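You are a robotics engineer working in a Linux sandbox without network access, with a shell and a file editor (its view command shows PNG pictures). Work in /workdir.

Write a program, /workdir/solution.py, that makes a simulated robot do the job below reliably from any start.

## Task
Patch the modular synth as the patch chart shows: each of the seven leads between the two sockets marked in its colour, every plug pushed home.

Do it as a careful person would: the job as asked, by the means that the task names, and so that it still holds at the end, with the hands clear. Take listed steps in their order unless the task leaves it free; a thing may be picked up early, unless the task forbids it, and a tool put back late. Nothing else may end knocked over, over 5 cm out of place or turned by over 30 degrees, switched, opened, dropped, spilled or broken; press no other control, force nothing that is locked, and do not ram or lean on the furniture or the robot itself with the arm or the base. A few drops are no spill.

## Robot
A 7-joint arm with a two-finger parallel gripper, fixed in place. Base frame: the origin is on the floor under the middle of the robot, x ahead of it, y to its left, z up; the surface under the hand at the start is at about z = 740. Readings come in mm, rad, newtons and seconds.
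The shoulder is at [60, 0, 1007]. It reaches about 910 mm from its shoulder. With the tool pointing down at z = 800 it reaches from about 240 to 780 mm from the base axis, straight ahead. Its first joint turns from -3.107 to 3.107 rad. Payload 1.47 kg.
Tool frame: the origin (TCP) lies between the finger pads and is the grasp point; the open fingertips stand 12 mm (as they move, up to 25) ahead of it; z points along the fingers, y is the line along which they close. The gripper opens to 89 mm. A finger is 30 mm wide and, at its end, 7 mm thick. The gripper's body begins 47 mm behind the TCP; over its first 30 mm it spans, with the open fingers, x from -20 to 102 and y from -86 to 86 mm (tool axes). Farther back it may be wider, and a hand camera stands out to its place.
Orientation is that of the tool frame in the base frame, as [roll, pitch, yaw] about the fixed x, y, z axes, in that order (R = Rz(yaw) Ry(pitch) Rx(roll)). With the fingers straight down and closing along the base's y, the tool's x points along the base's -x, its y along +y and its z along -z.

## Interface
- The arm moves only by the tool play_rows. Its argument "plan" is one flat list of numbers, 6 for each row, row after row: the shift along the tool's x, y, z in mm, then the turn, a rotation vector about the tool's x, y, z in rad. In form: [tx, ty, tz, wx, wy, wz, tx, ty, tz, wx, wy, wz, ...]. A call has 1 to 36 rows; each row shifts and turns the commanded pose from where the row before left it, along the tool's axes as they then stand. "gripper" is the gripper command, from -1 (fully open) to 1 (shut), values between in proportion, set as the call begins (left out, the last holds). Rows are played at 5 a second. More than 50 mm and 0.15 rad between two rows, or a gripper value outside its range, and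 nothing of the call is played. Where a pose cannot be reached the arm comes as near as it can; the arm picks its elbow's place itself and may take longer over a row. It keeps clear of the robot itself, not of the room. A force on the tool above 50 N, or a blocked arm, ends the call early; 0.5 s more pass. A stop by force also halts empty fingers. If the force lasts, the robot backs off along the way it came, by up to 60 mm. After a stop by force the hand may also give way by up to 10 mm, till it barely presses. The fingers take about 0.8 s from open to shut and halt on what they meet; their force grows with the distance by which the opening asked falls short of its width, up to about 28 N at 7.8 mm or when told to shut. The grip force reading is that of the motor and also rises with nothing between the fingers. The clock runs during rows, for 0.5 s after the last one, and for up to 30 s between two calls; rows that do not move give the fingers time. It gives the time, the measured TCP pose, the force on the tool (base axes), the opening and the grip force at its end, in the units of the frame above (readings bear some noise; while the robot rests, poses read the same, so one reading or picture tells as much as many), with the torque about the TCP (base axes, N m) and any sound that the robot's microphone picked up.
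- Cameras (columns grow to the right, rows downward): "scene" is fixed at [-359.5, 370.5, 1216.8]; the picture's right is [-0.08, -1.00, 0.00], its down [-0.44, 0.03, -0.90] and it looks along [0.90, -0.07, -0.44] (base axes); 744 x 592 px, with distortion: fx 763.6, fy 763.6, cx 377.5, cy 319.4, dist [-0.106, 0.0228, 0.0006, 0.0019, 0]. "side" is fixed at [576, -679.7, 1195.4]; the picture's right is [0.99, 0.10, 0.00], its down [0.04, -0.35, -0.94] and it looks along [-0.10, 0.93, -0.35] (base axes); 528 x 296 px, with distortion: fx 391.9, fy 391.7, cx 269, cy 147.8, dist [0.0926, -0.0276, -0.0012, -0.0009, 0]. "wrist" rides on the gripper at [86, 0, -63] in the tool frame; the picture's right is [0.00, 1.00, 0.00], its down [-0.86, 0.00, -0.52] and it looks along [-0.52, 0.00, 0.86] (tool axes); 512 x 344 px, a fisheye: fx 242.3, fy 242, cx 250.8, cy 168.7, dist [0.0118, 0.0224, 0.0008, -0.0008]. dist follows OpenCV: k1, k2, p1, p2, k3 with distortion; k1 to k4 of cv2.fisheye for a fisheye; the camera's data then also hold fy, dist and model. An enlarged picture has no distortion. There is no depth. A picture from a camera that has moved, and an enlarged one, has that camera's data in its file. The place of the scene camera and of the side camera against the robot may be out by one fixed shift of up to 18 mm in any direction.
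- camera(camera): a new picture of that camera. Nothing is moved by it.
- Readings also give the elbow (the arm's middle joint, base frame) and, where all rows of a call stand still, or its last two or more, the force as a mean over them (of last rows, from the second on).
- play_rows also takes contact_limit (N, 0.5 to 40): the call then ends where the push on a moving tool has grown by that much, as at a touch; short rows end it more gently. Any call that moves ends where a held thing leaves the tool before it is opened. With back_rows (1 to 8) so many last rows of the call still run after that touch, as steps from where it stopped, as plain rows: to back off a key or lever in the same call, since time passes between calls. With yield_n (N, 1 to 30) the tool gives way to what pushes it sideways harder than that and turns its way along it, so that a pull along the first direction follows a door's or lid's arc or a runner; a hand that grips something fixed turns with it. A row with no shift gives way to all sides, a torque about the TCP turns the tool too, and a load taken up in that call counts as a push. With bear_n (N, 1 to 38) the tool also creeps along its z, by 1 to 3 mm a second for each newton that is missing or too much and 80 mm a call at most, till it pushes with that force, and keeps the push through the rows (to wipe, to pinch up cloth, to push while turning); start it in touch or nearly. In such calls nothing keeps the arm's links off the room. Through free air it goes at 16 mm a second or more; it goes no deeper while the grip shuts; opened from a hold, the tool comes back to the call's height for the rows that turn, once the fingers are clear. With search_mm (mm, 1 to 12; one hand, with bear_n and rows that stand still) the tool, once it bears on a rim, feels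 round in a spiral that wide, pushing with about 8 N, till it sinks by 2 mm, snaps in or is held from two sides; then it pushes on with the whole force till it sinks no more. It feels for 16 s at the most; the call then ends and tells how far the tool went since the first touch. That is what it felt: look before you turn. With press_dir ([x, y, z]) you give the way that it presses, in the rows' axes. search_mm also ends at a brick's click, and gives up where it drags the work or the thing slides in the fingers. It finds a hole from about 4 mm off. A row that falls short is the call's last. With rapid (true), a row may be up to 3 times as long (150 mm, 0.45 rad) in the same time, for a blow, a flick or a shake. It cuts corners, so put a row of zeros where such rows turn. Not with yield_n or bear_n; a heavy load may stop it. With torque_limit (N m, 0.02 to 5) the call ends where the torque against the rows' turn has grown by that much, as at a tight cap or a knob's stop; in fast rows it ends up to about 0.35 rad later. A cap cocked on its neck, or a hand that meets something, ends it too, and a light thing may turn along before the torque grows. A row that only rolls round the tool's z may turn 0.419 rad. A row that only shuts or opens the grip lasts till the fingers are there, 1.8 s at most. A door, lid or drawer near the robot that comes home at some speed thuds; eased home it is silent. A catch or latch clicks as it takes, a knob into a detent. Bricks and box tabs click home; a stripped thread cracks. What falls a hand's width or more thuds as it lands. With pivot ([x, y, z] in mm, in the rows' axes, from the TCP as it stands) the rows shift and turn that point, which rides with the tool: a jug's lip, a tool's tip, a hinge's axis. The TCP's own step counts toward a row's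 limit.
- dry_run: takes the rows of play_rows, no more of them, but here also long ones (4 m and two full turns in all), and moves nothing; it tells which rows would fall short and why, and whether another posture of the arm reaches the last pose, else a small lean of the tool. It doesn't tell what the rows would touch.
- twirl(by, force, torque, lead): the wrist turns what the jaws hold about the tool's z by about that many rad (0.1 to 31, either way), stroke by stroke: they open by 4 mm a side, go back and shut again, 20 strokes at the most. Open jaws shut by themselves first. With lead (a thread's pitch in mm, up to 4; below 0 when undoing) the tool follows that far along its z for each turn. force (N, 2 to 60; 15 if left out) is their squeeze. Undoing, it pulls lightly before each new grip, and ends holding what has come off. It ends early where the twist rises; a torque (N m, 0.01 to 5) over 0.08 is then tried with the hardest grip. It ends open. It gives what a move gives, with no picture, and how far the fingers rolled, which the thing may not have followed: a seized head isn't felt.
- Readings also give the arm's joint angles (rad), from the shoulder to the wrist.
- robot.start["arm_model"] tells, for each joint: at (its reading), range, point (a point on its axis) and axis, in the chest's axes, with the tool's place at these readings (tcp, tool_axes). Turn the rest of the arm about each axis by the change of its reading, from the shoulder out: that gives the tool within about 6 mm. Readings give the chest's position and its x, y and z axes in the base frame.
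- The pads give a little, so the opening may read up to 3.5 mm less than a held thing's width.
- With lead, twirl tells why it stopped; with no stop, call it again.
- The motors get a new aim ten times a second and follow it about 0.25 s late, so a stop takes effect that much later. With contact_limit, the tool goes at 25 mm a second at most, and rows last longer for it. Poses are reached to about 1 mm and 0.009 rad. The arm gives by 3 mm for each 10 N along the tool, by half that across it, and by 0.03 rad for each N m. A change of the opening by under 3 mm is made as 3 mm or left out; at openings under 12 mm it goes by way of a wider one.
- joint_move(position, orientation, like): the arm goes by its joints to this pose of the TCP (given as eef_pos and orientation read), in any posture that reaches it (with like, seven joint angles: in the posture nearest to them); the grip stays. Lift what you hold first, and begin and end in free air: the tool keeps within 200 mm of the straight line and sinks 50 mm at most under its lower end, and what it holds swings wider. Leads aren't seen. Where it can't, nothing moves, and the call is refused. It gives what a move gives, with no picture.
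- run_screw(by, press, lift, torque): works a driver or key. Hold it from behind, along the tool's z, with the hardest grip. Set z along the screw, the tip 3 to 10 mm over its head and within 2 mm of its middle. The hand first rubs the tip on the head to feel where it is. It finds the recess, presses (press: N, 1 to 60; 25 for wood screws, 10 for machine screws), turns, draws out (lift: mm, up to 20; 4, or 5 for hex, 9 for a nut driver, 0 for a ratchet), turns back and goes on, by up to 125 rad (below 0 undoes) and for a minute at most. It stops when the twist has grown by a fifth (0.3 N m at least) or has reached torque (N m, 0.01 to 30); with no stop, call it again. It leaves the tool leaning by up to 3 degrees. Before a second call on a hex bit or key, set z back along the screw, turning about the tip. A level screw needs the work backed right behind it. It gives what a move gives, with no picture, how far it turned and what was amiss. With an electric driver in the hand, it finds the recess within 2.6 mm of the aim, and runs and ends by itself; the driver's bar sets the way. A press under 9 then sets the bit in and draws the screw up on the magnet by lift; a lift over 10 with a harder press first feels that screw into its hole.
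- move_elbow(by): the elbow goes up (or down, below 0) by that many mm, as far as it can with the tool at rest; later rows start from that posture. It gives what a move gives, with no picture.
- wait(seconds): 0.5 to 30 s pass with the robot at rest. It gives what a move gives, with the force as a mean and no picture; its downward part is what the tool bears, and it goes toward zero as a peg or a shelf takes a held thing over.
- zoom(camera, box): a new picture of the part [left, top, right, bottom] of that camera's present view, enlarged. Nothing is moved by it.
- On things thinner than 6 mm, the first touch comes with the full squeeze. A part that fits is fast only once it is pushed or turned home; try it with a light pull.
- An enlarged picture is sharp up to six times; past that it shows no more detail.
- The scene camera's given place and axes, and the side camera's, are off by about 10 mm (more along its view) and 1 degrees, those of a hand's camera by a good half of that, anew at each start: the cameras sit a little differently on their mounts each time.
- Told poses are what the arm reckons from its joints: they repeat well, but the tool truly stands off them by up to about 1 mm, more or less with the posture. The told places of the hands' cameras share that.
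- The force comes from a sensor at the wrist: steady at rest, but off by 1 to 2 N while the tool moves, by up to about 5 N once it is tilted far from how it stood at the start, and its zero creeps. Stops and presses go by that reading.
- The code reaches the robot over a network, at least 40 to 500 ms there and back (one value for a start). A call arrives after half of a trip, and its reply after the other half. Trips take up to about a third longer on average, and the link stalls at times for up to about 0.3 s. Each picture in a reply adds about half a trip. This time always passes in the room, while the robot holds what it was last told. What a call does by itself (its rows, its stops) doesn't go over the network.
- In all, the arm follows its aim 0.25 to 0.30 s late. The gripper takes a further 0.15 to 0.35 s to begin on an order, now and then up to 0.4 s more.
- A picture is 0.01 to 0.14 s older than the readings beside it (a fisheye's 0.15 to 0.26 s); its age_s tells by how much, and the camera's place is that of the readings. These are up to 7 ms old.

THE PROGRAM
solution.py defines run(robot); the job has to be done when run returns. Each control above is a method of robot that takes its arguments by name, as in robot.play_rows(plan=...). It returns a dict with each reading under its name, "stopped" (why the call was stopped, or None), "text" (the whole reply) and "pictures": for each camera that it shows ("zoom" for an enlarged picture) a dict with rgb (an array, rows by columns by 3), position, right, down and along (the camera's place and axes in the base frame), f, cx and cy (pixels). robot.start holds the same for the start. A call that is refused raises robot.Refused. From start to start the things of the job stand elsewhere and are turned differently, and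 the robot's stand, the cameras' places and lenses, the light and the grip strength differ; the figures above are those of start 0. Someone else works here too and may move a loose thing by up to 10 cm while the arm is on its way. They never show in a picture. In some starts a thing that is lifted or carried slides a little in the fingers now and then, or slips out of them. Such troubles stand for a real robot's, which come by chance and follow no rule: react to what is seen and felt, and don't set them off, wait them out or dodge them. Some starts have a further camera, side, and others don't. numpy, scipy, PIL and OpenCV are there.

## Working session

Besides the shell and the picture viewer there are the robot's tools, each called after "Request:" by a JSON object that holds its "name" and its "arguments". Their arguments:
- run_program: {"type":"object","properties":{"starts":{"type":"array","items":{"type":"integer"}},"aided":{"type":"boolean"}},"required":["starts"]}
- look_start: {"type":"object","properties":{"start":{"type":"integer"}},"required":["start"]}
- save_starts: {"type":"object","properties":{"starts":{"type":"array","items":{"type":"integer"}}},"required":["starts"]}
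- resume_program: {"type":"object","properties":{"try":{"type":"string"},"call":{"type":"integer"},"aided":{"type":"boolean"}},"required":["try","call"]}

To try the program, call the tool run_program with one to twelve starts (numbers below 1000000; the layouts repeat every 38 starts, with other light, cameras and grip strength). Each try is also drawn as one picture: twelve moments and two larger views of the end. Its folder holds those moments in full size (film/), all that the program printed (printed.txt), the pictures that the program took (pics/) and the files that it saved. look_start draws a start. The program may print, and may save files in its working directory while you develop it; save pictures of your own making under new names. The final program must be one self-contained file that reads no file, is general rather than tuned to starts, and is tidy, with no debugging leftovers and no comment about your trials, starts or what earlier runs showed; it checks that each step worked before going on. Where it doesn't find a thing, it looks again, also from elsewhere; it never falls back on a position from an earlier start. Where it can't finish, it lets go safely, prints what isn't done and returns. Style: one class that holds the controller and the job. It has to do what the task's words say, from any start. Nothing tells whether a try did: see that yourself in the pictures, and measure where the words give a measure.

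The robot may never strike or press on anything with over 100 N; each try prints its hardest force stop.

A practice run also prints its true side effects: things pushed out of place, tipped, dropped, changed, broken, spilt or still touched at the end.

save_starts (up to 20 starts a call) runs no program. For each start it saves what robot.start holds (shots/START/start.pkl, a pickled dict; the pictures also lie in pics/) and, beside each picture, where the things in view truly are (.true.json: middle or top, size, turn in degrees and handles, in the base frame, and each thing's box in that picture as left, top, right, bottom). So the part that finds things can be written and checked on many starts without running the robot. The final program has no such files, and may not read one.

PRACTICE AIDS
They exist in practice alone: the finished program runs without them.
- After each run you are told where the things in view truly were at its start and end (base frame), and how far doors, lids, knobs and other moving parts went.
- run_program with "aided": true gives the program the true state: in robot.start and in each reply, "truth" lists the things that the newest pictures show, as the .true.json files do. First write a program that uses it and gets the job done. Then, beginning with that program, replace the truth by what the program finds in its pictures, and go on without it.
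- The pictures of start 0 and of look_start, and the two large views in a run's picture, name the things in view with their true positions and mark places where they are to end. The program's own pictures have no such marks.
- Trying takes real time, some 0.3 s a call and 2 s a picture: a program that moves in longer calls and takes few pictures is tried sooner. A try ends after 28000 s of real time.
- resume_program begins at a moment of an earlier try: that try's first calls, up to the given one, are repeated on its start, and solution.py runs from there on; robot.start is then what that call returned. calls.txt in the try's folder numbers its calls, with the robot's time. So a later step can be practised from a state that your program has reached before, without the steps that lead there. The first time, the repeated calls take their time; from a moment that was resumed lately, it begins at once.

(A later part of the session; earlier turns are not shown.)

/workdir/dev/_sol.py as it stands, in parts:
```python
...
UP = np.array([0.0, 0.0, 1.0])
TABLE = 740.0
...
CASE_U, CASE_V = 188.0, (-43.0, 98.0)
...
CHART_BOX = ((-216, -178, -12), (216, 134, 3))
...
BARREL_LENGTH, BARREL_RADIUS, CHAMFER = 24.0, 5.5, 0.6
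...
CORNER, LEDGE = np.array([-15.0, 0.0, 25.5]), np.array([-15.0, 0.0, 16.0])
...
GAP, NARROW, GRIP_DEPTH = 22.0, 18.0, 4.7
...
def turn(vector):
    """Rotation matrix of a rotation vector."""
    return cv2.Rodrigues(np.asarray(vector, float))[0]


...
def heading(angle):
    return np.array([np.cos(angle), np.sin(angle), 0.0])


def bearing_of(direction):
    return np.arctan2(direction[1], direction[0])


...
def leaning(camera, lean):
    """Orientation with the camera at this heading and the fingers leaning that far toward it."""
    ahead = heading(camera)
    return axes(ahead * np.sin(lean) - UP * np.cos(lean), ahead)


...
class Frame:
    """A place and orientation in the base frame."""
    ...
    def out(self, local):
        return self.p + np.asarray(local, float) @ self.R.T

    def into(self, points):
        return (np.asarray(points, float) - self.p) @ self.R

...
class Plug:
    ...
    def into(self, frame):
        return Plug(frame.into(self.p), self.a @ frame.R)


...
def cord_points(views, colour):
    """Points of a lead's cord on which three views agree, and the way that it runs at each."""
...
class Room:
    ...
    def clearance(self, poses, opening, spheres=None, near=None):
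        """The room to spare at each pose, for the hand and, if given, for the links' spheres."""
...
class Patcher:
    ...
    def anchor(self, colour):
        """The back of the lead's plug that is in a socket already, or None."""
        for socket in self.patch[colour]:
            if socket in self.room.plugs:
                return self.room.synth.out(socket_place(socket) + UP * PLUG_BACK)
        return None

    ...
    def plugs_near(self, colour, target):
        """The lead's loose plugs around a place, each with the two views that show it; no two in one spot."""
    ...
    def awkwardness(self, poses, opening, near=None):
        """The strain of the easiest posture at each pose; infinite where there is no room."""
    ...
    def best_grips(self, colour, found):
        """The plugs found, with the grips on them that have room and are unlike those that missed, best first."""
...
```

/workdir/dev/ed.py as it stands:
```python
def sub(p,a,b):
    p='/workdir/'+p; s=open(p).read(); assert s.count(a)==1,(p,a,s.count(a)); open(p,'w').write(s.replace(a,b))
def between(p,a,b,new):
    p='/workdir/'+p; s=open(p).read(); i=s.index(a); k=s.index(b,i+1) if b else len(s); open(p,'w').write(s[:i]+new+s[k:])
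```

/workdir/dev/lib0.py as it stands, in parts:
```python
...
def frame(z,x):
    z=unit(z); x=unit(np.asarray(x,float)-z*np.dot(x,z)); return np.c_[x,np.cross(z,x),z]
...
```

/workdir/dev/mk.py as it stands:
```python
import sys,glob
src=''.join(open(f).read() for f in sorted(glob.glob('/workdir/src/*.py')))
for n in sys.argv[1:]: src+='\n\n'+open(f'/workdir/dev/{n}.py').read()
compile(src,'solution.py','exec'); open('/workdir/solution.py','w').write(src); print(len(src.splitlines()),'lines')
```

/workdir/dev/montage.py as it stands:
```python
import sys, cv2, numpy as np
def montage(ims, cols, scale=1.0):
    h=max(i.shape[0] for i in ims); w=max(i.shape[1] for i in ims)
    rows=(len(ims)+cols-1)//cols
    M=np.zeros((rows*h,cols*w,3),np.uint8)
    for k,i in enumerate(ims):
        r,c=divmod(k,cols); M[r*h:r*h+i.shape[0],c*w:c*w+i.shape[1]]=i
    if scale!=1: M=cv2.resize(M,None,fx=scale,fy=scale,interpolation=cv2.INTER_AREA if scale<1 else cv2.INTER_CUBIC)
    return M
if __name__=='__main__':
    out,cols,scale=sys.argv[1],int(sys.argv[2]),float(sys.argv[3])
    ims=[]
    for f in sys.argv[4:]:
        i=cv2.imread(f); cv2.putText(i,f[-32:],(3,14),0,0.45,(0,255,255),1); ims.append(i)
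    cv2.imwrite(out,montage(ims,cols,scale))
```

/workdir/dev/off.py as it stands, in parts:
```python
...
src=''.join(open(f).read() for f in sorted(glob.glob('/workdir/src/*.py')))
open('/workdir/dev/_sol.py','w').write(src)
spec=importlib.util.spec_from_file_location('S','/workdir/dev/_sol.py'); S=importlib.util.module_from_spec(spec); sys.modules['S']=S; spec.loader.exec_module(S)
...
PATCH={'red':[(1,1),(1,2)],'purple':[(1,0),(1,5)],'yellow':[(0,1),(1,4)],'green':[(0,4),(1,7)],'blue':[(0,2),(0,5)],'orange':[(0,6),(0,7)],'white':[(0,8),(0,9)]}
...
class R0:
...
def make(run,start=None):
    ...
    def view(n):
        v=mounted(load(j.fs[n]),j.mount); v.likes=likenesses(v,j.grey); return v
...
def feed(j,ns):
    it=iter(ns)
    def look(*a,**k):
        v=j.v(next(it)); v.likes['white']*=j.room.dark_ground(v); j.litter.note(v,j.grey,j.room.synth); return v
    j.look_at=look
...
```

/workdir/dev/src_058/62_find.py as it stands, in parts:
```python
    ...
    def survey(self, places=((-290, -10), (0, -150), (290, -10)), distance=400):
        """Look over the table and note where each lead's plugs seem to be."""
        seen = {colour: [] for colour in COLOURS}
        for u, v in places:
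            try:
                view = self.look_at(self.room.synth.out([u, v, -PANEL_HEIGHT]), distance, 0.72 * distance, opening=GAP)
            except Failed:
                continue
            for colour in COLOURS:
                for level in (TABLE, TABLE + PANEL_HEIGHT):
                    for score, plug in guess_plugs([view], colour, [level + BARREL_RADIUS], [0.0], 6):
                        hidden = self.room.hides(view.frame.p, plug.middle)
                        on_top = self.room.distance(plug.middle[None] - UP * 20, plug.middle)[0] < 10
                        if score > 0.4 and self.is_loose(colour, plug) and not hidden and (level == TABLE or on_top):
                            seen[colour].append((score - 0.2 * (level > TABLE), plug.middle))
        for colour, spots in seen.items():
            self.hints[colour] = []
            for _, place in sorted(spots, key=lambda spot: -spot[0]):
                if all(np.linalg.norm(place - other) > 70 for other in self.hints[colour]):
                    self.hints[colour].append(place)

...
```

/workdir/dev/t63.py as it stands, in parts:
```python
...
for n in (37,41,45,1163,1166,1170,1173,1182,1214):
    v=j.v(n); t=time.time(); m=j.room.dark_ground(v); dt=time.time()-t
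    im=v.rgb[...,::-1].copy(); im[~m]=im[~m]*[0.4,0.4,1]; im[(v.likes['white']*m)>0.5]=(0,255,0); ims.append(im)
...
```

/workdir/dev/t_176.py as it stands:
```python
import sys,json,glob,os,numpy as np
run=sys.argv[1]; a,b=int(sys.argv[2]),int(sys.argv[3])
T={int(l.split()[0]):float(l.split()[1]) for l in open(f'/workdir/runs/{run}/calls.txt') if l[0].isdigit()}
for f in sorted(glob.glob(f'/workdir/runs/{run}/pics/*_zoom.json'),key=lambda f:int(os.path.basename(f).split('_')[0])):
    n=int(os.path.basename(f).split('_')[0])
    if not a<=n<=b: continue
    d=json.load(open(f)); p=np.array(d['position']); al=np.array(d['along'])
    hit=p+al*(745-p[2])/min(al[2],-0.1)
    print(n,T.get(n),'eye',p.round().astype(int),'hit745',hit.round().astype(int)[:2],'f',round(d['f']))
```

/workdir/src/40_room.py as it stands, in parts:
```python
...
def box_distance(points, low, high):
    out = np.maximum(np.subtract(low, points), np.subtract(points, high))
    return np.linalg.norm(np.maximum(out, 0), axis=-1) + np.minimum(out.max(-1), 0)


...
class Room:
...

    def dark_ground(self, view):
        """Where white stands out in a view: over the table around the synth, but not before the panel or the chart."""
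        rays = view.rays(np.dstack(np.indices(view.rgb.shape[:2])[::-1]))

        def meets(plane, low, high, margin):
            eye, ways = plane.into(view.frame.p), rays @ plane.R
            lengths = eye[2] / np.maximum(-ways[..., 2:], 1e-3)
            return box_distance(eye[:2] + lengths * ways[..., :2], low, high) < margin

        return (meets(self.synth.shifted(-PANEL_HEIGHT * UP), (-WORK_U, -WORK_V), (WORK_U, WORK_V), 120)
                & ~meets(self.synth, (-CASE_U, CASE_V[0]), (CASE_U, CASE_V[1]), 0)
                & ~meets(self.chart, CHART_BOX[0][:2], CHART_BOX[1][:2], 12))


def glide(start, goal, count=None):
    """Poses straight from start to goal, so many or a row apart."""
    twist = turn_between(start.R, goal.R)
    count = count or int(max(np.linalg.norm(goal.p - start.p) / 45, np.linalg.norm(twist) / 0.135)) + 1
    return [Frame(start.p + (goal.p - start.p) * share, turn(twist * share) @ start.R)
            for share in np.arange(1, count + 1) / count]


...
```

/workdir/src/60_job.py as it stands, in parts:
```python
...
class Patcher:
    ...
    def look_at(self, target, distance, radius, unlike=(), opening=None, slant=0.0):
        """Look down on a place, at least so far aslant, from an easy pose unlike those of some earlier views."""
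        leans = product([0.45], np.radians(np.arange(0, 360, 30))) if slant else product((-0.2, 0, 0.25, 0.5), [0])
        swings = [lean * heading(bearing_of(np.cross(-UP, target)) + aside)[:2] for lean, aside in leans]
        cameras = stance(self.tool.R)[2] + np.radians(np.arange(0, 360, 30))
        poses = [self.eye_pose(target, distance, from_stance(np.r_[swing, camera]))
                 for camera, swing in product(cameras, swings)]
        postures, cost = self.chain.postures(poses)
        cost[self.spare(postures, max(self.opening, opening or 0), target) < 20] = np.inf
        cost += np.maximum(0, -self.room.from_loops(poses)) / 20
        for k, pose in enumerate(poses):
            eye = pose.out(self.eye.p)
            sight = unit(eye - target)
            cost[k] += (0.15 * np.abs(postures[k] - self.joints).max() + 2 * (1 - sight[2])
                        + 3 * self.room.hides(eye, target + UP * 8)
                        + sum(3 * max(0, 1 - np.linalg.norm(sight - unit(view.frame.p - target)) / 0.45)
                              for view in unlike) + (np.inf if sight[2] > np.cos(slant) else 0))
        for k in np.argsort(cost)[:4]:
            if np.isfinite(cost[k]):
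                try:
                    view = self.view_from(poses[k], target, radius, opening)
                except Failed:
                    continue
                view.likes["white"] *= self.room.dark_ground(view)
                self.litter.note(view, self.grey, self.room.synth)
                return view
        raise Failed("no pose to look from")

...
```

View /tmp/m124.png

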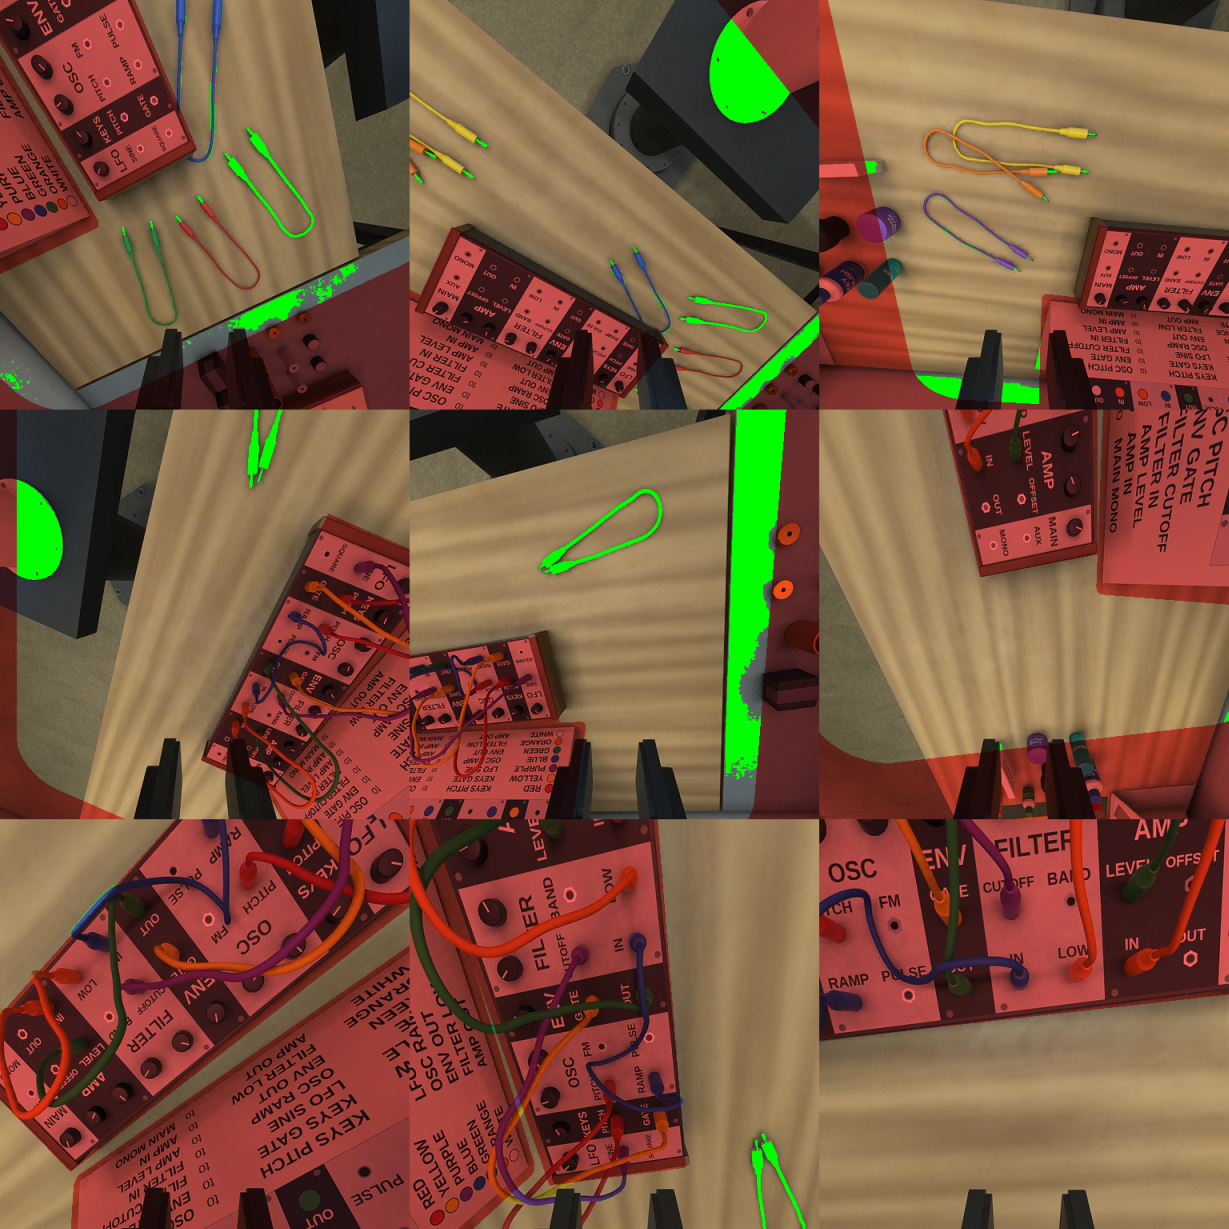

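```bash
cd /workdir && python3 - <<'E'
import sys; sys.path.insert(0,'/workdir/dev')
from ed import *
between('src/40_room.py','    def dark_ground(self, view):','def glide(','''    def pale_parts(self, view):
        """Where a view shows the synth's panel or the chart, before which a white lead cannot be made out."""
        rays = view.rays(np.dstack(np.indices(view.rgb.shape[:2])[::-1]))

        def beside(plane, low, high):
            eye, ways = plane.into(view.frame.p), rays @ plane.R
            return box_distance(eye[:2] + eye[2] / np.maximum(-ways[..., 2:], 1e-3) * ways[..., :2], low, high)

        return ((beside(self.synth, (-CASE_U, CASE_V[0]), (CASE_U, CASE_V[1])) < 0)
                | (beside(self.chart, CHART_BOX[0][:2], CHART_BOX[1][:2]) < 12))


''')
sub('src/60_job.py','''view.likes["white"] *= self.room.dark_ground(view)''','''view.likes["white"][self.room.pale_parts(view)] = 0''')
sub('src/62_find.py','''[level + BARREL_RADIUS], [0.0], 6):''','''[level + BARREL_RADIUS], [0.0]):''')
sub('dev/off.py',"v.likes['white']*=j.room.dark_ground(v)","v.likes['white'][j.room.pale_parts(v)]=0")
sub('dev/t63.py',"m=j.room.dark_ground(v)","m=~j.room.pale_parts(v)")
E
python3 dev/t63.py; cat > dev/t64.py <<'E'
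"""survey hints of all colours vs. the first looks, on recent runs"""
import sys,time; sys.path.insert(0,'/workdir/dev')
from off import *
from multiprocessing import Pool
def one(run):
    j=make(run,176); ns=sorted(j.fs)[8:11]; feed(j,ns); t=time.time(); j.survey(); dt=time.time()-t
    return f'{run} {dt:.1f}s '+'  '.join(f'{c[:3]}:{len(h)}' for c,h in j.hints.items())+' white '+str([j.room.synth.into(h).round().astype(int).tolist() for h in j.hints['white']])
if __name__=='__main__':
    runs=[os.path.basename(r) for r in sorted(glob.glob('/workdir/runs/05[348]_start*'))]
    with Pool(4) as p: print('\n'.join(p.map(one,runs)))
E
python3 dev/t64.py
```

```text
0.05470871925354004 float32
hints [array([-213., -135.,  -48.]), array([228., 297., -48.])]
hints [array([-219., -145.,  -48.])]
(1140, 1143) [(array([-217., -144.,  -48.]), array([ 0.34, -0.94, -0.01])), (array([-227., -132.,  -48.]), array([ 0.09, -1.  , -0.  ]))]
(1173, 1176, 1179) []
(1182, 1185, 1188) []
(1223, 1226, 1229) []
pinch at [331.17 228.75 836.5 ] [ 0.  0. -1.] {'near': array([331.17, 228.75, 744.56])}
1.4222941398620605
Plug([ 316.65 -195.59  745.86],[-0.77 -0.64  0.  ] bottom 740.4) 197 [0.02]
Plug([ 397.28 -254.73  745.86],[ 0.17 -0.98  0.  ] bottom 740.4) 206 [0.05]
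Plug([333.43 104.61 745.86],[-0.77  0.64  0.  ] bottom 740.4) 194 [0.01]
Plug([315.57 -95.6  745.86],[-0.94 -0.34  0.  ] bottom 740.4) 155 [0.01]
Plug([334.5    4.61 745.86],[-0.77  0.64  0.  ] bottom 740.4) 145 [0.01]
Plug([373.   145.03 745.86],[-0.17  0.98  0.  ] bottom 740.4) 205 [0.04]
053_start111 7.3s red:1  yel:1  pur:1  blu:1  gre:2  ora:1  whi:1 white [[-270, -98, -48]]
053_start114 6.4s red:1  yel:1  pur:1  blu:2  gre:1  ora:1  whi:1 white [[-247, -15, -47]]
053_start118 6.9s red:1  yel:1  pur:1  blu:1  gre:1  ora:1  whi:2 white [[-285, -23, -48], [478, -79, -48]]
053_start122 7.3s red:1  yel:1  pur:1  blu:1  gre:1  ora:1  whi:5 white [[-294, -91, -48], [262, 297, -48], [-463, 207, -48], [-465, 102, -48], [-469, 28, -48]]
053_start126 7.3s red:1  yel:1  pur:1  blu:1  gre:1  ora:1  whi:1 white [[-269, -96, -48]]
054_start130 6.0s red:1  yel:1  pur:1  blu:1  gre:1  ora:1  whi:1 white [[-225, -121, -47]]
054_start134 5.3s red:1  yel:1  pur:1  blu:1  gre:1  ora:1  whi:1 white [[-258, -88, -48]]
054_start138 6.3s red:1  yel:1  pur:1  blu:1  gre:1  ora:1  whi:2 white [[-212, -135, -48], [227, 296, -48]]
054_start142 7.6s red:1  yel:1  pur:1  blu:1  gre:1  ora:1  whi:1 white [[-161, -71, -48]]
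054_start146 8.2s red:1  yel:1  pur:1  blu:1  gre:1  ora:1  whi:1 white [[-211, -102, -47]]
058_start154 4.3s red:1  yel:1  pur:1  blu:1  gre:1  ora:1  whi:1 white [[-254, -88, -47]]
058_start158 7.7s red:1  yel:1  pur:1  blu:1  gre:1  ora:1  whi:1 white [[-172, -93, -48]]
058_start162 4.5s red:1  yel:1  pur:1  blu:2  gre:1  ora:1  whi:1 white [[-185, -110, -47]]
058_start166 5.4s red:1  yel:1  pur:1  blu:1  gre:1  ora:1  whi:1 white [[-105, -153, -47]]
058_start176 4.2s red:1  yel:1  pur:1  blu:1  gre:1  ora:1  whi:2 white [[-213, -135, -48], [228, 297, -48]]
```

```bash
cd /workdir && python3 dev/t_176.py 058_start176 1900 3000 | grep -v 'f 1[0-9][0-9][0-9]' | tail -75 | awk '{print $1,$NF}' | tr '\n' ';'
```

```text
1903 289;1907 290;1911 434;1914 435;1917 993;1920 718;1960 290;1963 289;1966 326;1982 326;1998 325;2014 290;2018 435;2021 435;2024 435;2027 434;2031 435;2034 433;2037 393;2040 393;2043 393;2055 434;2058 432;2061 435;2064 297;2067 298;2071 296;2074 438;2077 435;2080 393;2083 393;2086 393;2091 290;2094 290;2097 435;2100 432;2103 394;2106 393;2109 392;2114 291;2117 289;2120 290;2123 434;2126 432;2129 393;2132 394;2135 391;2141 290;2144 290;2147 325;2163 326;2179 325;2195 372;
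```

```bash
cd /workdir && python3 dev/montage.py /tmp/m125.png 3 0.9 runs/058_start176/pics/{2018,2021,2024,2037,2040,2043}_zoom.png; cat > dev/t65.py <<'E'
import sys,time; sys.path.insert(0,'/workdir/dev')
from off import *
j=make('058_start176'); syn=j.room.synth
j.room.plugs=tuple(s for c in PATCH for s in PATCH[c] if s!=(1,0))
print('chart',syn.into(j.room.chart.p))
for ns in ((2018,2021,2024),(2027,2031,2034),(2097,2100),(2123,2126)):
    try:
        feed(j,ns); found=j.plugs_near('purple',None)
    except StopIteration: found=[]
    print(ns,[(syn.into(p.middle).round(),p.a@syn.R) for p,_ in found], len(j.best_grips('purple',found)))
for ns in ((2037,2040,2043),(2080,2083,2086),(2103,2106,2109)):
    views=[j.v(n) for n in ns]; pts,ways=cord_points(views,'purple'); print(ns,len(pts))
    for point,way in list(zip(pts,ways))[::max(1,len(pts)//12)]:
        tips = point * [1, 1, 0] + UP * max(point[2] - 8, TABLE + 1); out=[]
        for camera, roll in product(bearing_of(way) + np.array([0, np.pi]), (0, -0.25, 0.25)):
            R = turn(heading(camera) * roll) @ leaning(camera, 0); out.append(Frame(tips - R[:, 2] * CORNER[2], R))
        print('  ',syn.into(point).round(),round(np.linalg.norm(point-j.anchor('purple'))),j.room.clearance(out,GAP+8).round(),j.awkwardness(out,GAP+8).round(1))
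E
python3 dev/t65.py
```

```text
chart [ 18.43 217.02 100.98]
(2018, 2021, 2024) [] 0
(2027, 2031, 2034) [(array([-158.,   88.,    4.]), array([-0.76, -0.65, -0.01]))] 0
(2097, 2100) [(array([-154.,   87.,    5.]), array([-0.99, -0.16, -0.03]))] 0
(2123, 2126) [(array([-155.,   87.,    5.]), array([-0.99, -0.16, -0.02]))] 0
(2037, 2040, 2043) 82
   [  4. 113.  34.] 95 [ 12.  10.  15.  -9. -15.  -6.] [0.3 0.3 0.2 inf inf inf]
   [  4. 111.  36.] 92 [ 10.   7.  15.  -5. -13.  -1.] [0.3 0.4 0.1 inf inf inf]
   [  2. 103.  41.] 85 [13.  8. 12.  5. -3.  8.] [0.3 0.4 0.1 0.  inf 0. ]
   [ 0. 95. 46.] 78 [18. 12. 12. 13.  7. 12.] [0.3 0.4 0.2 0.  0.  0. ]
   [  1. 101.  42.] 84 [14.  9. 12.  6. -2.  9.] [0.3 0.4 0.1 0.  inf 0. ]
   [ 0. 96. 45.] 79 [17. 12. 12. 12.  6. 12.] [0.3 0.4 0.2 0.  0.  0. ]
   [ -4. 134.  11.] 119 [-10.  -6. -19.  -9. -16.  -6.] [inf inf inf inf inf inf]
   [-12. 138.   4.] 126 [-16.  -9. -16. -16. -16.  -9.] [inf inf inf inf inf inf]
   [-23. 137.  -1.] 130 [-16. -12. -16. -16. -16. -12.] [inf inf inf inf inf inf]
   [-32. 135.  -4.] 132 [-15. -12. -16. -15. -19. -12.] [inf inf inf inf inf inf]
   [-43. 132.  -5.] 134 [-16. -10. -16. -16. -16. -10.] [inf inf inf inf inf inf]
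   [-53. 130.  -5.] 137 [-14.  -7. -16. -14. -16.  -7.] [inf inf inf inf inf inf]
   [-67. 127.  -5.] 142 [-11.  -6. -16. -11. -16.  -6.] [inf inf inf inf inf inf]
   [-78. 125.  -5.] 148 [ -9.  -8. -16.  -9. -16.  -8.] [inf inf inf inf inf inf]
(2080, 2083, 2086) 47
   [-153.   87.   -9.] 189 [-17. -13. -23. -17. -23. -13.] [inf inf inf inf inf inf]
   [-116.   90.    7.] 154 [-8. -9. -8. -8. -8. -9.] [inf inf inf inf inf inf]
   [-115.   89.    7.] 152 [-8. -9. -9. -8. -9. -9.] [inf inf inf inf inf inf]
   [-111.   88.    8.] 148 [-9. -8. -9. -9. -9. -8.] [inf inf inf inf inf inf]
   [-32.  56.  11.] 66 [-8. -8. -9. -8. -9. -8.] [inf inf inf inf inf inf]
   [-22.  53.   9.] 58 [-10.  -9.  -7. -10.  -7.  -9.] [inf inf inf inf inf inf]
   [-14.  51.   9.] 52 [-10. -10.  -7. -10.  -7. -10.] [inf inf inf inf inf inf]
   [-6. 49. 10.] 46 [-9. -8. -8. -9. -8. -8.] [inf inf inf inf inf inf]
   [-3. 48. 11.] 43 [-8. -7. -9. -8. -9. -7.] [inf inf inf inf inf inf]
   [ 1. 47. 13.] 39 [-6. -8. -9. -6. -9. -8.] [inf inf inf inf inf inf]
   [ 7. 45. 20.] 32 [-8. -3. -6. -8. -6. -3.] [inf inf inf inf inf inf]
   [11. 43. 27.] 26 [-2. -6. -3. -2. -3. -6.] [inf inf inf inf inf inf]
   [19. 16. 29.] 8 [-1.  3. -3. -1. -3.  3.] [inf  0. inf inf inf  0.]
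   [19. 17. 38.] 4 [ 3.  7. -1.  3. -1.  7.] [ 0.  0. inf  0. inf  0.]
   [18. 17. 51.] 15 [7. 7. 6. 7. 6. 7.] [0. 0. 0. 0. 0. 0.]
   [16. 17. 63.] 27 [15. 11.  9. 15.  9. 11.] [0. 0. 0. 0. 0. 0.]
(2103, 2106, 2109) 47
   [-149.   88.   18.] 181 [-10.  -7.  -6. -10.  -6.  -7.] [inf inf inf inf inf inf]
   [-122.   90.    7.] 159 [-8. -7. -8. -8. -8. -7.] [inf inf inf inf inf inf]
   [-114.   89.    7.] 152 [-8. -8. -9. -8. -9. -8.] [inf inf inf inf inf inf]
   [-109.   88.    9.] 147 [ -9.  -7. -10.  -9. -10.  -7.] [inf inf inf inf inf inf]
   [-87.  78.  10.] 123 [-10.  -6.  -6. -10.  -6.  -6.] [inf inf inf inf inf inf]
   [-40.  58.  11.] 74 [-8. -8. -9. -8. -9. -8.] [inf inf inf inf inf inf]
   [-36.  57.  11.] 70 [-8. -8. -9. -8. -9. -8.] [inf inf inf inf inf inf]
   [-22.  53.  10.] 58 [-9. -8. -8. -9. -8. -8.] [inf inf inf inf inf inf]
   [-15.  51.   9.] 53 [-10.  -9.  -7. -10.  -7.  -9.] [inf inf inf inf inf inf]
   [-2. 48. 14.] 41 [-6. -9. -9. -6. -9. -9.] [inf inf inf inf inf inf]
   [ 5. 46. 21.] 32 [-7. -8. -4. -7. -4. -8.] [inf inf inf inf inf inf]
   [ 9. 45. 26.] 29 [-2. -8. -4. -2. -4. -8.] [inf inf inf inf inf inf]
   [12. 40. 61.] 33 [13.  8. 17. 13. 17.  8.] [0. 0. 0. 0. 0. 0.]
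   [18. 17. 51.] 15 [6. 6. 7. 6. 7. 6.] [0. 0. 0. 0. 0. 0.]
   [16. 17. 58.] 22 [10.  7.  9. 10.  9.  7.] [0. 0. 0. 0. 0. 0.]
   [ 6. 38. 89.] 57 [41. 35. 35. 41. 35. 35.] [0.  0.6 0.  0.  0.  0. ]
```

View /tmp/m125.png

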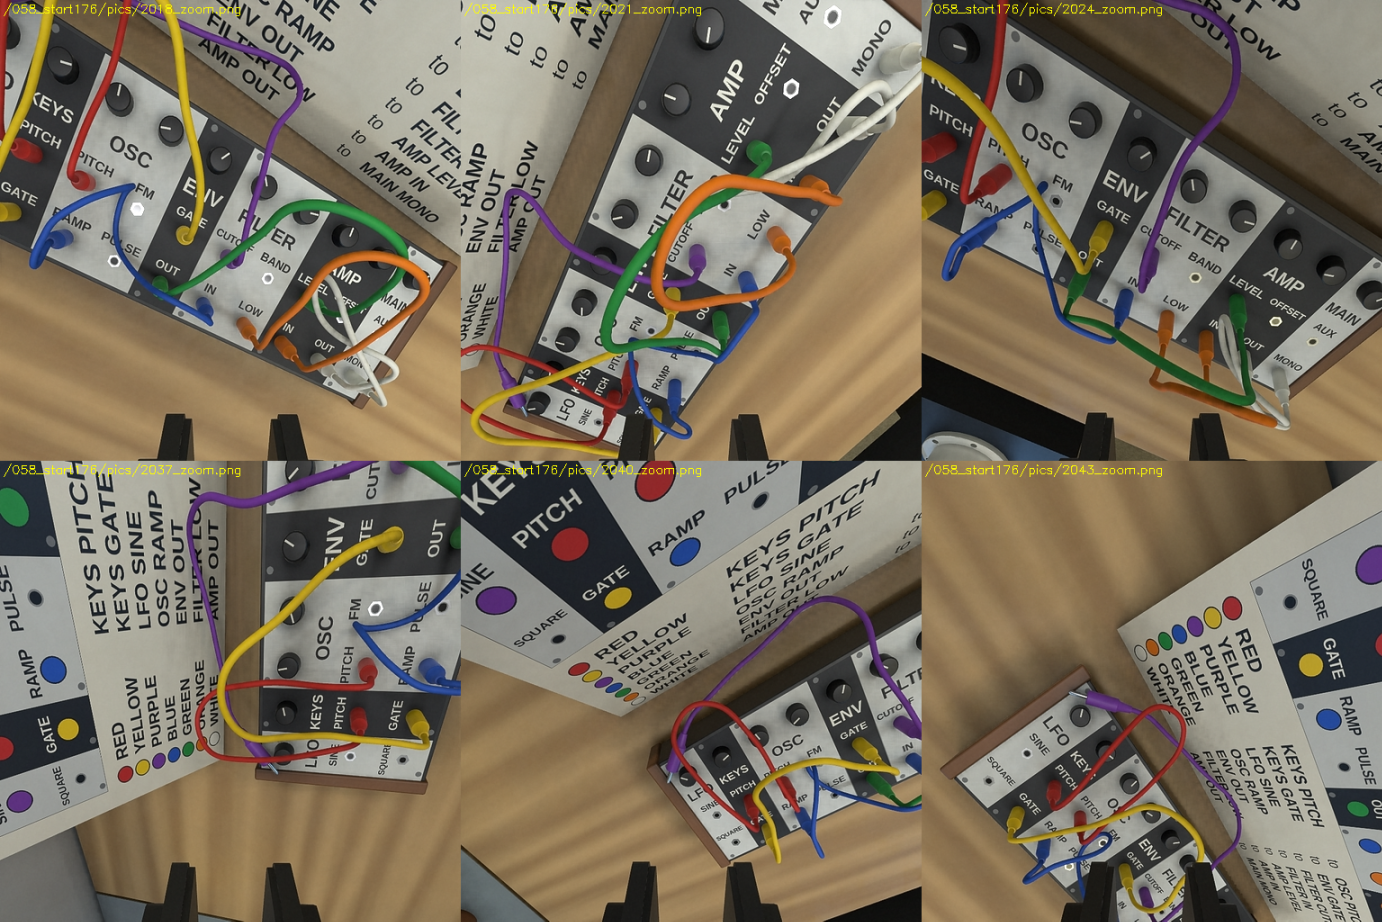

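```bash
cd /workdir && python3 dev/mk.py && awk 'length>120' solution.py | wc -l && cp solution.py dev/final_059.py && rm -rf dev/src_059 && cp -r src dev/src_059 && diff dev/final_058.py dev/final_059.py | grep '^[<>]' | cut -c1-130; python3 dev/verify.py /tmp/m126.png 058_start154 058_start158 058_start162 058_start166
```

```text
2279 lines
0
>     def pale_parts(self, view):
>         """Where a view shows the synth's panel or the chart, before which a white lead cannot be made out."""
>         rays = view.rays(np.dstack(np.indices(view.rgb.shape[:2])[::-1]))
> 
>         def beside(plane, low, high):
>             eye, ways = plane.into(view.frame.p), rays @ plane.R
>             return box_distance(eye[:2] + eye[2] / np.maximum(-ways[..., 2:], 1e-3) * ways[..., :2], low, high)
> 
>         return ((beside(self.synth, (-CASE_U, CASE_V[0]), (CASE_U, CASE_V[1])) < 0)
>                 | (beside(self.chart, CHART_BOX[0][:2], CHART_BOX[1][:2]) < 12))
> 
>         self.laid = []
>                 view.likes["white"][self.room.pale_parts(view)] = 0
<                     for score, plug in guess_plugs([view], colour, [level + BARREL_RADIUS], [0.0], 6):
>                     for score, plug in guess_plugs([view], colour, [level + BARREL_RADIUS], [0.0]):
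<         """Ways for the held plug to lie, not far off, in which it can be taken for plugging; best first."""
>         """Ways for the held plug to lie, near by but not as before, in which it can be taken for plugging."""
>         costs += sum(2.5 * np.exp(-(np.linalg.norm(p - spot.p, axis=1) / 70) ** 2) for spot in self.laid)
>         self.laid.append(spots[choice])
>             plumb = leaning(bearing_of(way), 0)
>             crowded = underfoot(views, Frame(tips - plumb[:, 2] * CORNER[2], plumb))
<                 cost += sum(2.2 * alike(pose, missed) for missed in self.missed)
>                 cost += 3 * crowded + sum(2.2 * alike(pose, missed) for missed in self.missed)
<             self.drag([self.tool.shifted(UP * 40)], 10)
<             self.travel(self.tool.shifted(UP * 200), near=point)
>             self.drag([self.tool.shifted(UP * 110)], 8)
>             self.travel(self.tool.shifted(UP * 130), near=point)
<         self.doubt, self.missed, self.barred, self.draws = 0.0, [], [], 0
>         self.doubt, self.missed, self.laid, self.barred, self.draws = 0.0, [], [], [], 0
<                 self.doubt, self.missed = 0.0, []
>                 self.doubt, self.missed, self.laid = 0.0, [], []
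058_start154 ends moved [0.7 0.7] misfit 0.07 6
058_start162 ends moved [0.7 0.7] misfit 0.03 5
058_start158 ends moved [0.5 0.5] misfit 0.02 5
058_start166 ends moved [0.7 0.6] misfit 0.06 5
058_start154  redb1:+0.4  redb2:+0.2  purb0:-0.0  purb5:-0.6/-0.4  yelf1:+0.3  yelb4:+0.0  gref4:+0.3  greb7:-0.0/+0.4  bluf2:+0.1  bluf5:-0.0  oraf6:-0.0/-0.2  oraf7:+0.2  whif8:-0.1/+0.4  whif9:+0.0
058_start158  redb1:+0.1/+0.0/+0.0  redb2:-0.1  purb0:-0.3/-0.3  purb5:-0.6/-0.6  yelf1:+0.2/+0.5  yelb4:+0.0/+0.0  gref4:+0.1/-0.1  greb7:+0.2/+0.3/+0.1  bluf2:-0.4/-0.2  bluf5:-0.3/-0.2/-0.4  oraf6:-0.1/-0.1  oraf7:+0.4/+0.0  whif8:+0.2/+0.4  whif9:+0.2
058_start162  redb1:+0.1  redb2:-0.0  purb0:-0.1/-1.2  purb5:-0.5  yelf1:+1.0/-0.3  yelb4:+0.1  gref4:-0.2/+0.2  greb7:+0.2/+0.3  bluf2:+0.6/-0.5  bluf5:-0.4/-0.3  oraf6:-0.1/+0.0  oraf7:+0.1  whif8:+0.1  whif9:+0.2/-0.1
058_start166  redb1:-0.2  redb2:-0.3  purb0:-0.6  purb5:-0.4/-0.3  yelf1:+0.2/+0.2  yelb4:+0.2  gref4:+0.0  greb7:+0.4/+0.1/+0.1  bluf2:-0.3  bluf5:-0.2/-0.2  oraf6:+0.0/-0.1/-0.1  oraf7:+0.2/+0.2  whif8:+0.6/-0.1/+0.0  whif9:-0.2/+0.2/+0.3
```

View /tmp/m126.png

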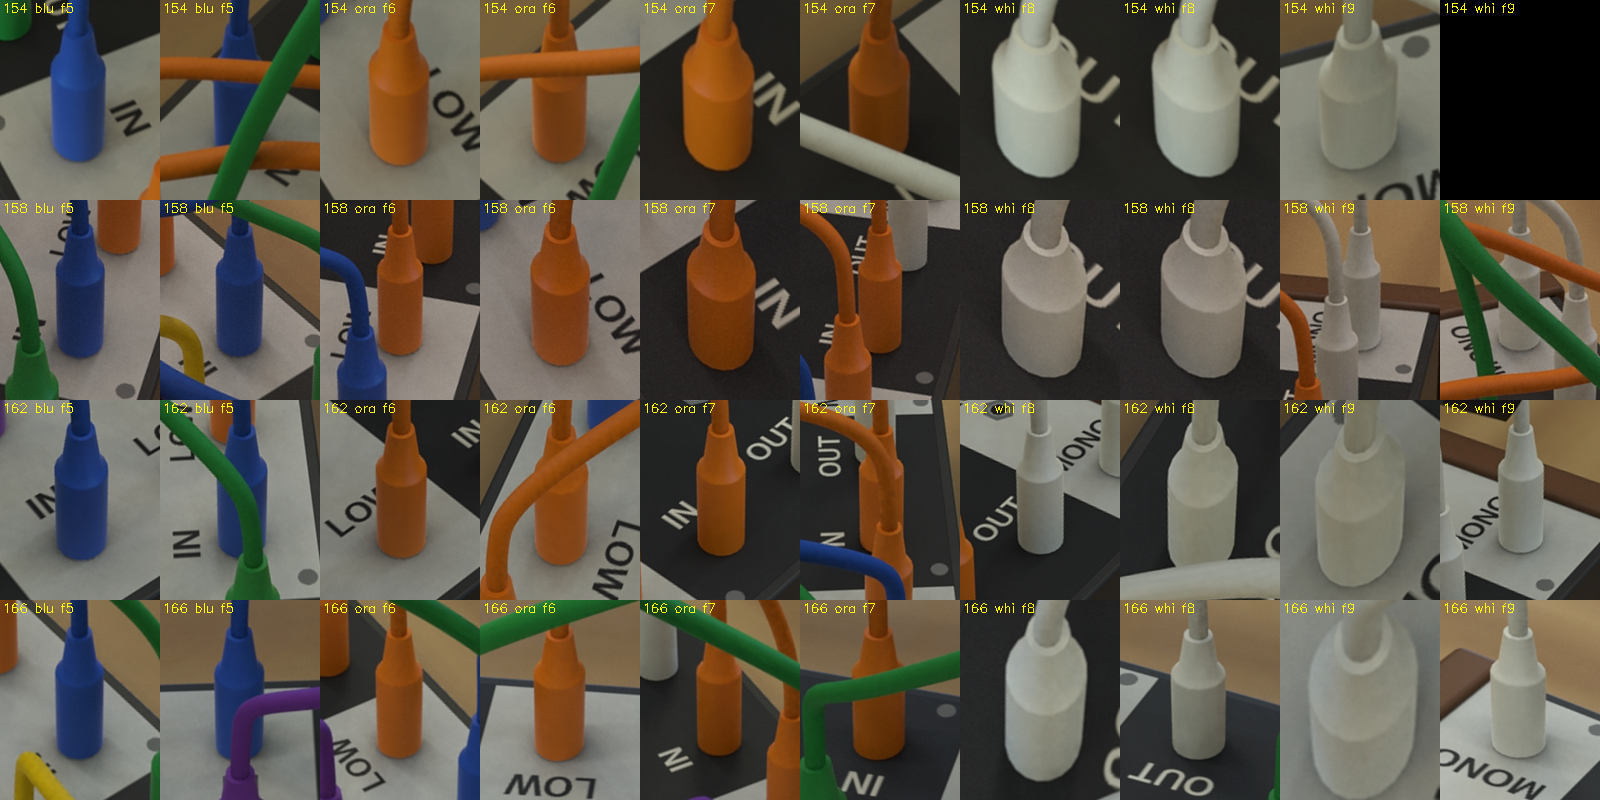

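Request:
{"name": "run_program", "arguments": {"starts": [214,170,174,178,182]}}

```text
start 214: the program ran to its end; ended at 1678 s after 1076 calls; force stops 0; side effects: none; picture: runs/060_start214/film.png
truly, at the start (base frame, mm): red patch lead middle [456.0, 326.0, 742.0]; red patch plug middle [462.0, 227.0, 745.0], turned -161.0 degrees; red patch plug middle [504.0, 240.0, 745.0], turned -161.0 degrees; yellow patch lead middle [371.0, -362.0, 742.0]; yellow patch plug middle [349.0, -265.0, 745.0], turned -180.0 degrees; yellow patch plug middle [393.0, -264.0, 745.0], turned 96.0 degrees; purple patch lead middle [489.0, -418.0, 742.0]; purple patch plug middle [524.0, -323.0, 745.0], turned 150.0 degrees; purple patch plug middle [548.0, -344.0, 745.0], turned 162.0 degrees; blue patch lead middle [422.0, 104.0, 742.0]; blue patch plug middle [358.0, 28.0, 745.0], turned 154.0 degrees; blue patch plug middle [397.0, 7.0, 745.0], turned 128.0 degrees; green patch lead middle [599.0, 319.0, 742.0]; green patch plug middle [555.0, 230.0, 745.0], turned 170.0 degrees; green patch plug middle [598.0, 219.0, 745.0], turned 170.0 degrees; orange patch lead middle [393.0, -402.0, 744.0]
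truly, at the end (base frame, mm): red patch lead middle [546.0, 82.0, 884.0]; red patch plug middle [509.0, 87.0, 803.0], turned 134.0 degrees; red patch plug middle [509.0, 52.0, 803.0], turned -157.0 degrees; yellow patch lead middle [528.0, 40.0, 881.0]; yellow patch plug middle [511.0, -18.0, 803.0], turned -22.0 degrees; yellow patch plug middle [470.0, 86.0, 803.0], turned -25.0 degrees; purple patch lead middle [534.0, 38.0, 883.0]; purple patch plug middle [512.0, -53.0, 803.0], turned 34.0 degrees; purple patch plug middle [508.0, 122.0, 803.0], turned -10.0 degrees; blue patch lead middle [489.0, 26.0, 843.0]; blue patch plug middle [473.0, -54.0, 803.0], turned -161.0 degrees; blue patch plug middle [470.0, 51.0, 803.0], turned 76.0 degrees; green patch lead middle [527.0, -64.0, 885.0]; green patch plug middle [472.0, -19.0, 803.0], turned 155.0 degrees; green patch plug middle [514.0, -123.0, 803.0], turned -128.0 degrees; orange patch lead middle [513.0, -99.0, 882.0]
orange lead: the fingers met something beside the orange plug
white lead: the white plug is not seen where it was
All seven leads are patched.

start 170: the program ran to its end; ended at 2586 s after 2185 calls; force stops 0; side effects: mod case was pushed out of place; picture: runs/060_start170/film.png
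truly, at the start (base frame, mm): red patch lead middle [147.0, 609.0, 742.0]; red patch plug middle [194.0, 522.0, 745.0], turned -136.0 degrees; red patch plug middle [227.0, 551.0, 745.0], turned -136.0 degrees; yellow patch lead middle [466.0, 94.0, 742.0]; yellow patch plug middle [388.0, 156.0, 745.0], turned -138.0 degrees; yellow patch plug middle [422.0, 183.0, 745.0], turned -138.0 degrees; purple patch lead middle [753.0, 141.0, 742.0]; purple patch plug middle [658.0, 173.0, 745.0], turned -119.0 degrees; purple patch plug middle [681.0, 211.0, 745.0], turned -118.0 degrees; blue patch lead middle [169.0, 372.0, 743.0]; blue patch plug middle [208.0, 285.0, 745.0], turned -145.0 degrees; blue patch plug middle [246.0, 308.0, 745.0], turned -145.0 degrees; green patch lead middle [292.0, 682.0, 742.0]; green patch plug middle [380.0, 637.0, 745.0], turned -101.0 degrees; green patch plug middle [391.0, 680.0, 745.0], turned -101.0 degrees; orange patch lead middle [654.0, 138.0, 742.0]
truly, at the end (base frame, mm): red patch lead middle [202.0, 477.0, 841.0]; red patch plug middle [212.0, 530.0, 803.0], turned 51.0 degrees; red patch plug middle [177.0, 533.0, 803.0], turned 100.0 degrees; yellow patch lead middle [150.0, 596.0, 861.0]; yellow patch plug middle [108.0, 539.0, 803.0], turned -98.0 degrees; yellow patch plug middle [215.0, 547.0, 798.0], turned 30.0 degrees; purple patch lead middle [165.0, 524.0, 825.0]; purple patch plug middle [73.0, 542.0, 803.0], turned -58.0 degrees; purple patch plug middle [247.0, 527.0, 803.0], turned -120.0 degrees; blue patch lead middle [107.0, 664.0, 794.0]; blue patch plug middle [76.0, 581.0, 806.0], turned 135.0 degrees; blue patch plug middle [228.0, 673.0, 746.0], turned -114.0 degrees; green patch lead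 middle [65.0, 507.0, 847.0]; green patch plug middle [111.0, 578.0, 803.0], turned 63.0 degrees; green patch plug middle [3.0, 547.0, 803.0], turned 119.0 degrees; orange patch lead middle [70.0, 586.0, 799.0]
orange lead: no socket is seen
orange lead: the orange lead cannot be reached
orange lead: the orange lead cannot be reached
orange lead: the orange lead cannot be reached
orange lead: the orange lead cannot be reached
orange lead: the orange lead cannot be reached
white lead: the lead is caught
white lead: the fingers met something beside the white plug
white lead: the fingers met something beside the white plug
white lead: the lead is caught
white lead: the plug slipped out of the fingers
white lead: the fingers met something beside the white plug
orange lead: the orange lead cannot be reached
orange lead: the orange lead cannot be reached
orange lead: the orange lead cannot be reached
orange lead: the orange lead cannot be reached
orange lead: the orange lead cannot be reached
white lead: the fingers did not close on the white plug's barrel
white lead: the fingers did not close on the white plug's barrel
white lead: the fingers did not close on the white plug's barrel
white lead: the lead is caught
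white lead: the fingers did not close on the white plug's barrel
orange lead: the orange lead cannot be reached
orange lead: the orange lead cannot be reached
orange lead: the orange lead cannot be reached
white lead: the plug slipped out of the fingers
white lead: there is no way to the plug
white lead: there is no way to the plug
Not done: orange, white

start 174: the program ran to its end; ended at 1224 s after 894 calls; force stops 0; side effects: none; picture: runs/060_start174/film.png
truly, at the start (base frame, mm): red patch lead middle [235.0, 549.0, 742.0]; red patch plug middle [275.0, 458.0, 745.0], turned -141.0 degrees; red patch plug middle [310.0, 484.0, 745.0], turned -141.0 degrees; yellow patch lead middle [570.0, 1.0, 744.0]; yellow patch plug middle [485.0, 53.0, 745.0], turned -134.0 degrees; yellow patch plug middle [517.0, 83.0, 745.0], turned -136.0 degrees; purple patch lead middle [790.0, 80.0, 742.0]; purple patch plug middle [731.0, 161.0, 745.0], turned -154.0 degrees; purple patch plug middle [771.0, 178.0, 745.0], turned -153.0 degrees; blue patch lead middle [216.0, 271.0, 742.0]; blue patch plug middle [304.0, 224.0, 745.0], turned -103.0 degrees; blue patch plug middle [316.0, 267.0, 745.0], turned -103.0 degrees; green patch lead middle [333.0, 614.0, 742.0]; green patch plug middle [343.0, 514.0, 745.0], turned -158.0 degrees; green patch plug middle [385.0, 528.0, 745.0], turned -158.0 degrees; orange patch lead middle [669.0, -29.0, 742.0]
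truly, at the end (base frame, mm): red patch lead middle [450.0, 401.0, 889.0]; red patch plug middle [419.0, 383.0, 803.0], turned -156.0 degrees; red patch plug middle [445.0, 359.0, 803.0], turned -124.0 degrees; yellow patch lead middle [478.0, 358.0, 877.0]; yellow patch plug middle [496.0, 311.0, 803.0], turned 50.0 degrees; yellow patch plug middle [393.0, 355.0, 803.0], turned 15.0 degrees; purple patch lead middle [474.0, 365.0, 883.0]; purple patch plug middle [521.0, 287.0, 803.0], turned 77.0 degrees; purple patch plug middle [394.0, 407.0, 803.0], turned 5.0 degrees; blue patch lead middle [472.0, 316.0, 891.0]; blue patch plug middle [418.0, 331.0, 803.0], turned -156.0 degrees; blue patch plug middle [494.0, 259.0, 803.0], turned -104.0 degrees; green patch lead middle [537.0, 277.0, 892.0]; green patch plug middle [469.0, 283.0, 803.0], turned -162.0 degrees; green patch plug middle [572.0, 239.0, 803.0], turned -109.0 degrees; orange patch lead middle [557.0, 261.0, 878.0]
All seven leads are patched.

start 178: the program ran to its end; ended at 1300 s after 874 calls; force stops 0; side effects: none; picture: runs/060_start178/film.png
truly, at the start (base frame, mm): red patch lead middle [248.0, 516.0, 742.0]; red patch plug middle [309.0, 437.0, 745.0], turned -126.0 degrees; red patch plug middle [337.0, 471.0, 745.0], turned -127.0 degrees; yellow patch lead middle [464.0, -4.0, 742.0]; yellow patch plug middle [424.0, 87.0, 745.0], turned -166.0 degrees; yellow patch plug middle [467.0, 96.0, 745.0], turned -166.0 degrees; purple patch lead middle [814.0, 99.0, 742.0]; purple patch plug middle [729.0, 152.0, 745.0], turned -132.0 degrees; purple patch plug middle [760.0, 183.0, 745.0], turned -131.0 degrees; blue patch lead middle [137.0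, 381.0, 742.0]; blue patch plug middle [194.0, 300.0, 745.0], turned -129.0 degrees; blue patch plug middle [224.0, 333.0, 745.0], turned -133.0 degrees; green patch lead middle [282.0, 592.0, 742.0]; green patch plug middle [342.0, 512.0, 745.0], turned -127.0 degrees; green patch plug middle [371.0, 546.0, 745.0], turned -127.0 degrees; orange patch lead middle [712.0, 0.0, 742.0]
truly, at the end (base frame, mm): red patch lead middle [431.0, 370.0, 889.0]; red patch plug middle [401.0, 352.0, 803.0], turned -153.0 degrees; red patch plug middle [428.0, 330.0, 803.0], turned -121.0 degrees; yellow patch lead middle [454.0, 329.0, 881.0]; yellow patch plug middle [481.0, 285.0, 803.0], turned 51.0 degrees; yellow patch plug middle [376.0, 322.0, 803.0], turned 20.0 degrees; purple patch lead middle [457.0, 336.0, 884.0]; purple patch plug middle [508.0, 263.0, 803.0], turned 73.0 degrees; purple patch plug middle [374.0, 374.0, 803.0], turned -8.0 degrees; blue patch lead middle [459.0, 289.0, 890.0]; blue patch plug middle [403.0, 300.0, 803.0], turned -152.0 degrees; blue patch plug middle [483.0, 233.0, 803.0], turned -110.0 degrees; green patch lead middle [525.0, 253.0, 892.0]; green patch plug middle [456.0, 255.0, 803.0], turned -166.0 degrees; green patch plug middle [562.0, 218.0, 803.0], turned -104.0 degrees; orange patch lead middle [546.0, 239.0, 876.0]
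All seven leads are patched.

start 182: the program ran to its end; ended at 1359 s after 911 calls; force stops 0; side effects: none; picture: runs/060_start182/film.png
truly, at the start (base frame, mm): red patch lead middle [471.0, 195.0, 742.0]; red patch plug middle [482.0, 96.0, 745.0], turned -158.0 degrees; red patch plug middle [524.0, 111.0, 745.0], turned -158.0 degrees; yellow patch lead middle [403.0, -404.0, 742.0]; yellow patch plug middle [362.0, -313.0, 745.0], turned -169.0 degrees; yellow patch plug middle [405.0, -304.0, 745.0], turned -169.0 degrees; purple patch lead middle [557.0, -510.0, 742.0]; purple patch plug middle [533.0, -413.0, 745.0], turned -176.0 degrees; purple patch plug middle [577.0, -412.0, 745.0], turned -176.0 degrees; blue patch lead middle [351.0, 1.0, 747.0]; blue patch plug middle [362.0, -87.0, 745.0], turned 177.0 degrees; blue patch plug middle [406.0, -87.0, 745.0], turned 177.0 degrees; green patch lead middle [590.0, 216.0, 742.0]; green patch plug middle [586.0, 116.0, 745.0], turned -166.0 degrees; green patch plug middle [629.0, 125.0, 745.0], turned -166.0 degrees; orange patch lead middle [445.0, -518.0, 743.0]
truly, at the end (base frame, mm): red patch lead middle [541.0, -35.0, 888.0]; red patch plug middle [505.0, -17.0, 803.0], turned 161.0 degrees; red patch plug middle [507.0, -52.0, 803.0], turned -160.0 degrees; yellow patch lead middle [532.0, -77.0, 864.0]; yellow patch plug middle [512.0, -122.0, 803.0], turned 8.0 degrees; yellow patch plug middle [466.0, -20.0, 803.0], turned -62.0 degrees; purple patch lead middle [531.0, -71.0, 884.0]; purple patch plug middle [514.0, -157.0, 803.0], turned 2.0 degrees; purple patch plug middle [503.0, 17.0, 803.0], turned -29.0 degrees; blue patch lead middle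 [466.0, -90.0, 893.0]; blue patch plug middle [468.0, -55.0, 803.0], turned -114.0 degrees; blue patch plug middle [475.0, -160.0, 803.0], turned -150.0 degrees; green patch lead middle [519.0, -175.0, 891.0]; green patch plug middle [473.0, -125.0, 803.0], turned 138.0 degrees; green patch plug middle [519.0, -227.0, 803.0], turned -137.0 degrees; orange patch lead middle [522.0, -199.0, 873.0]
white lead: the plug slipped out of the fingers
All seven leads are patched.
```

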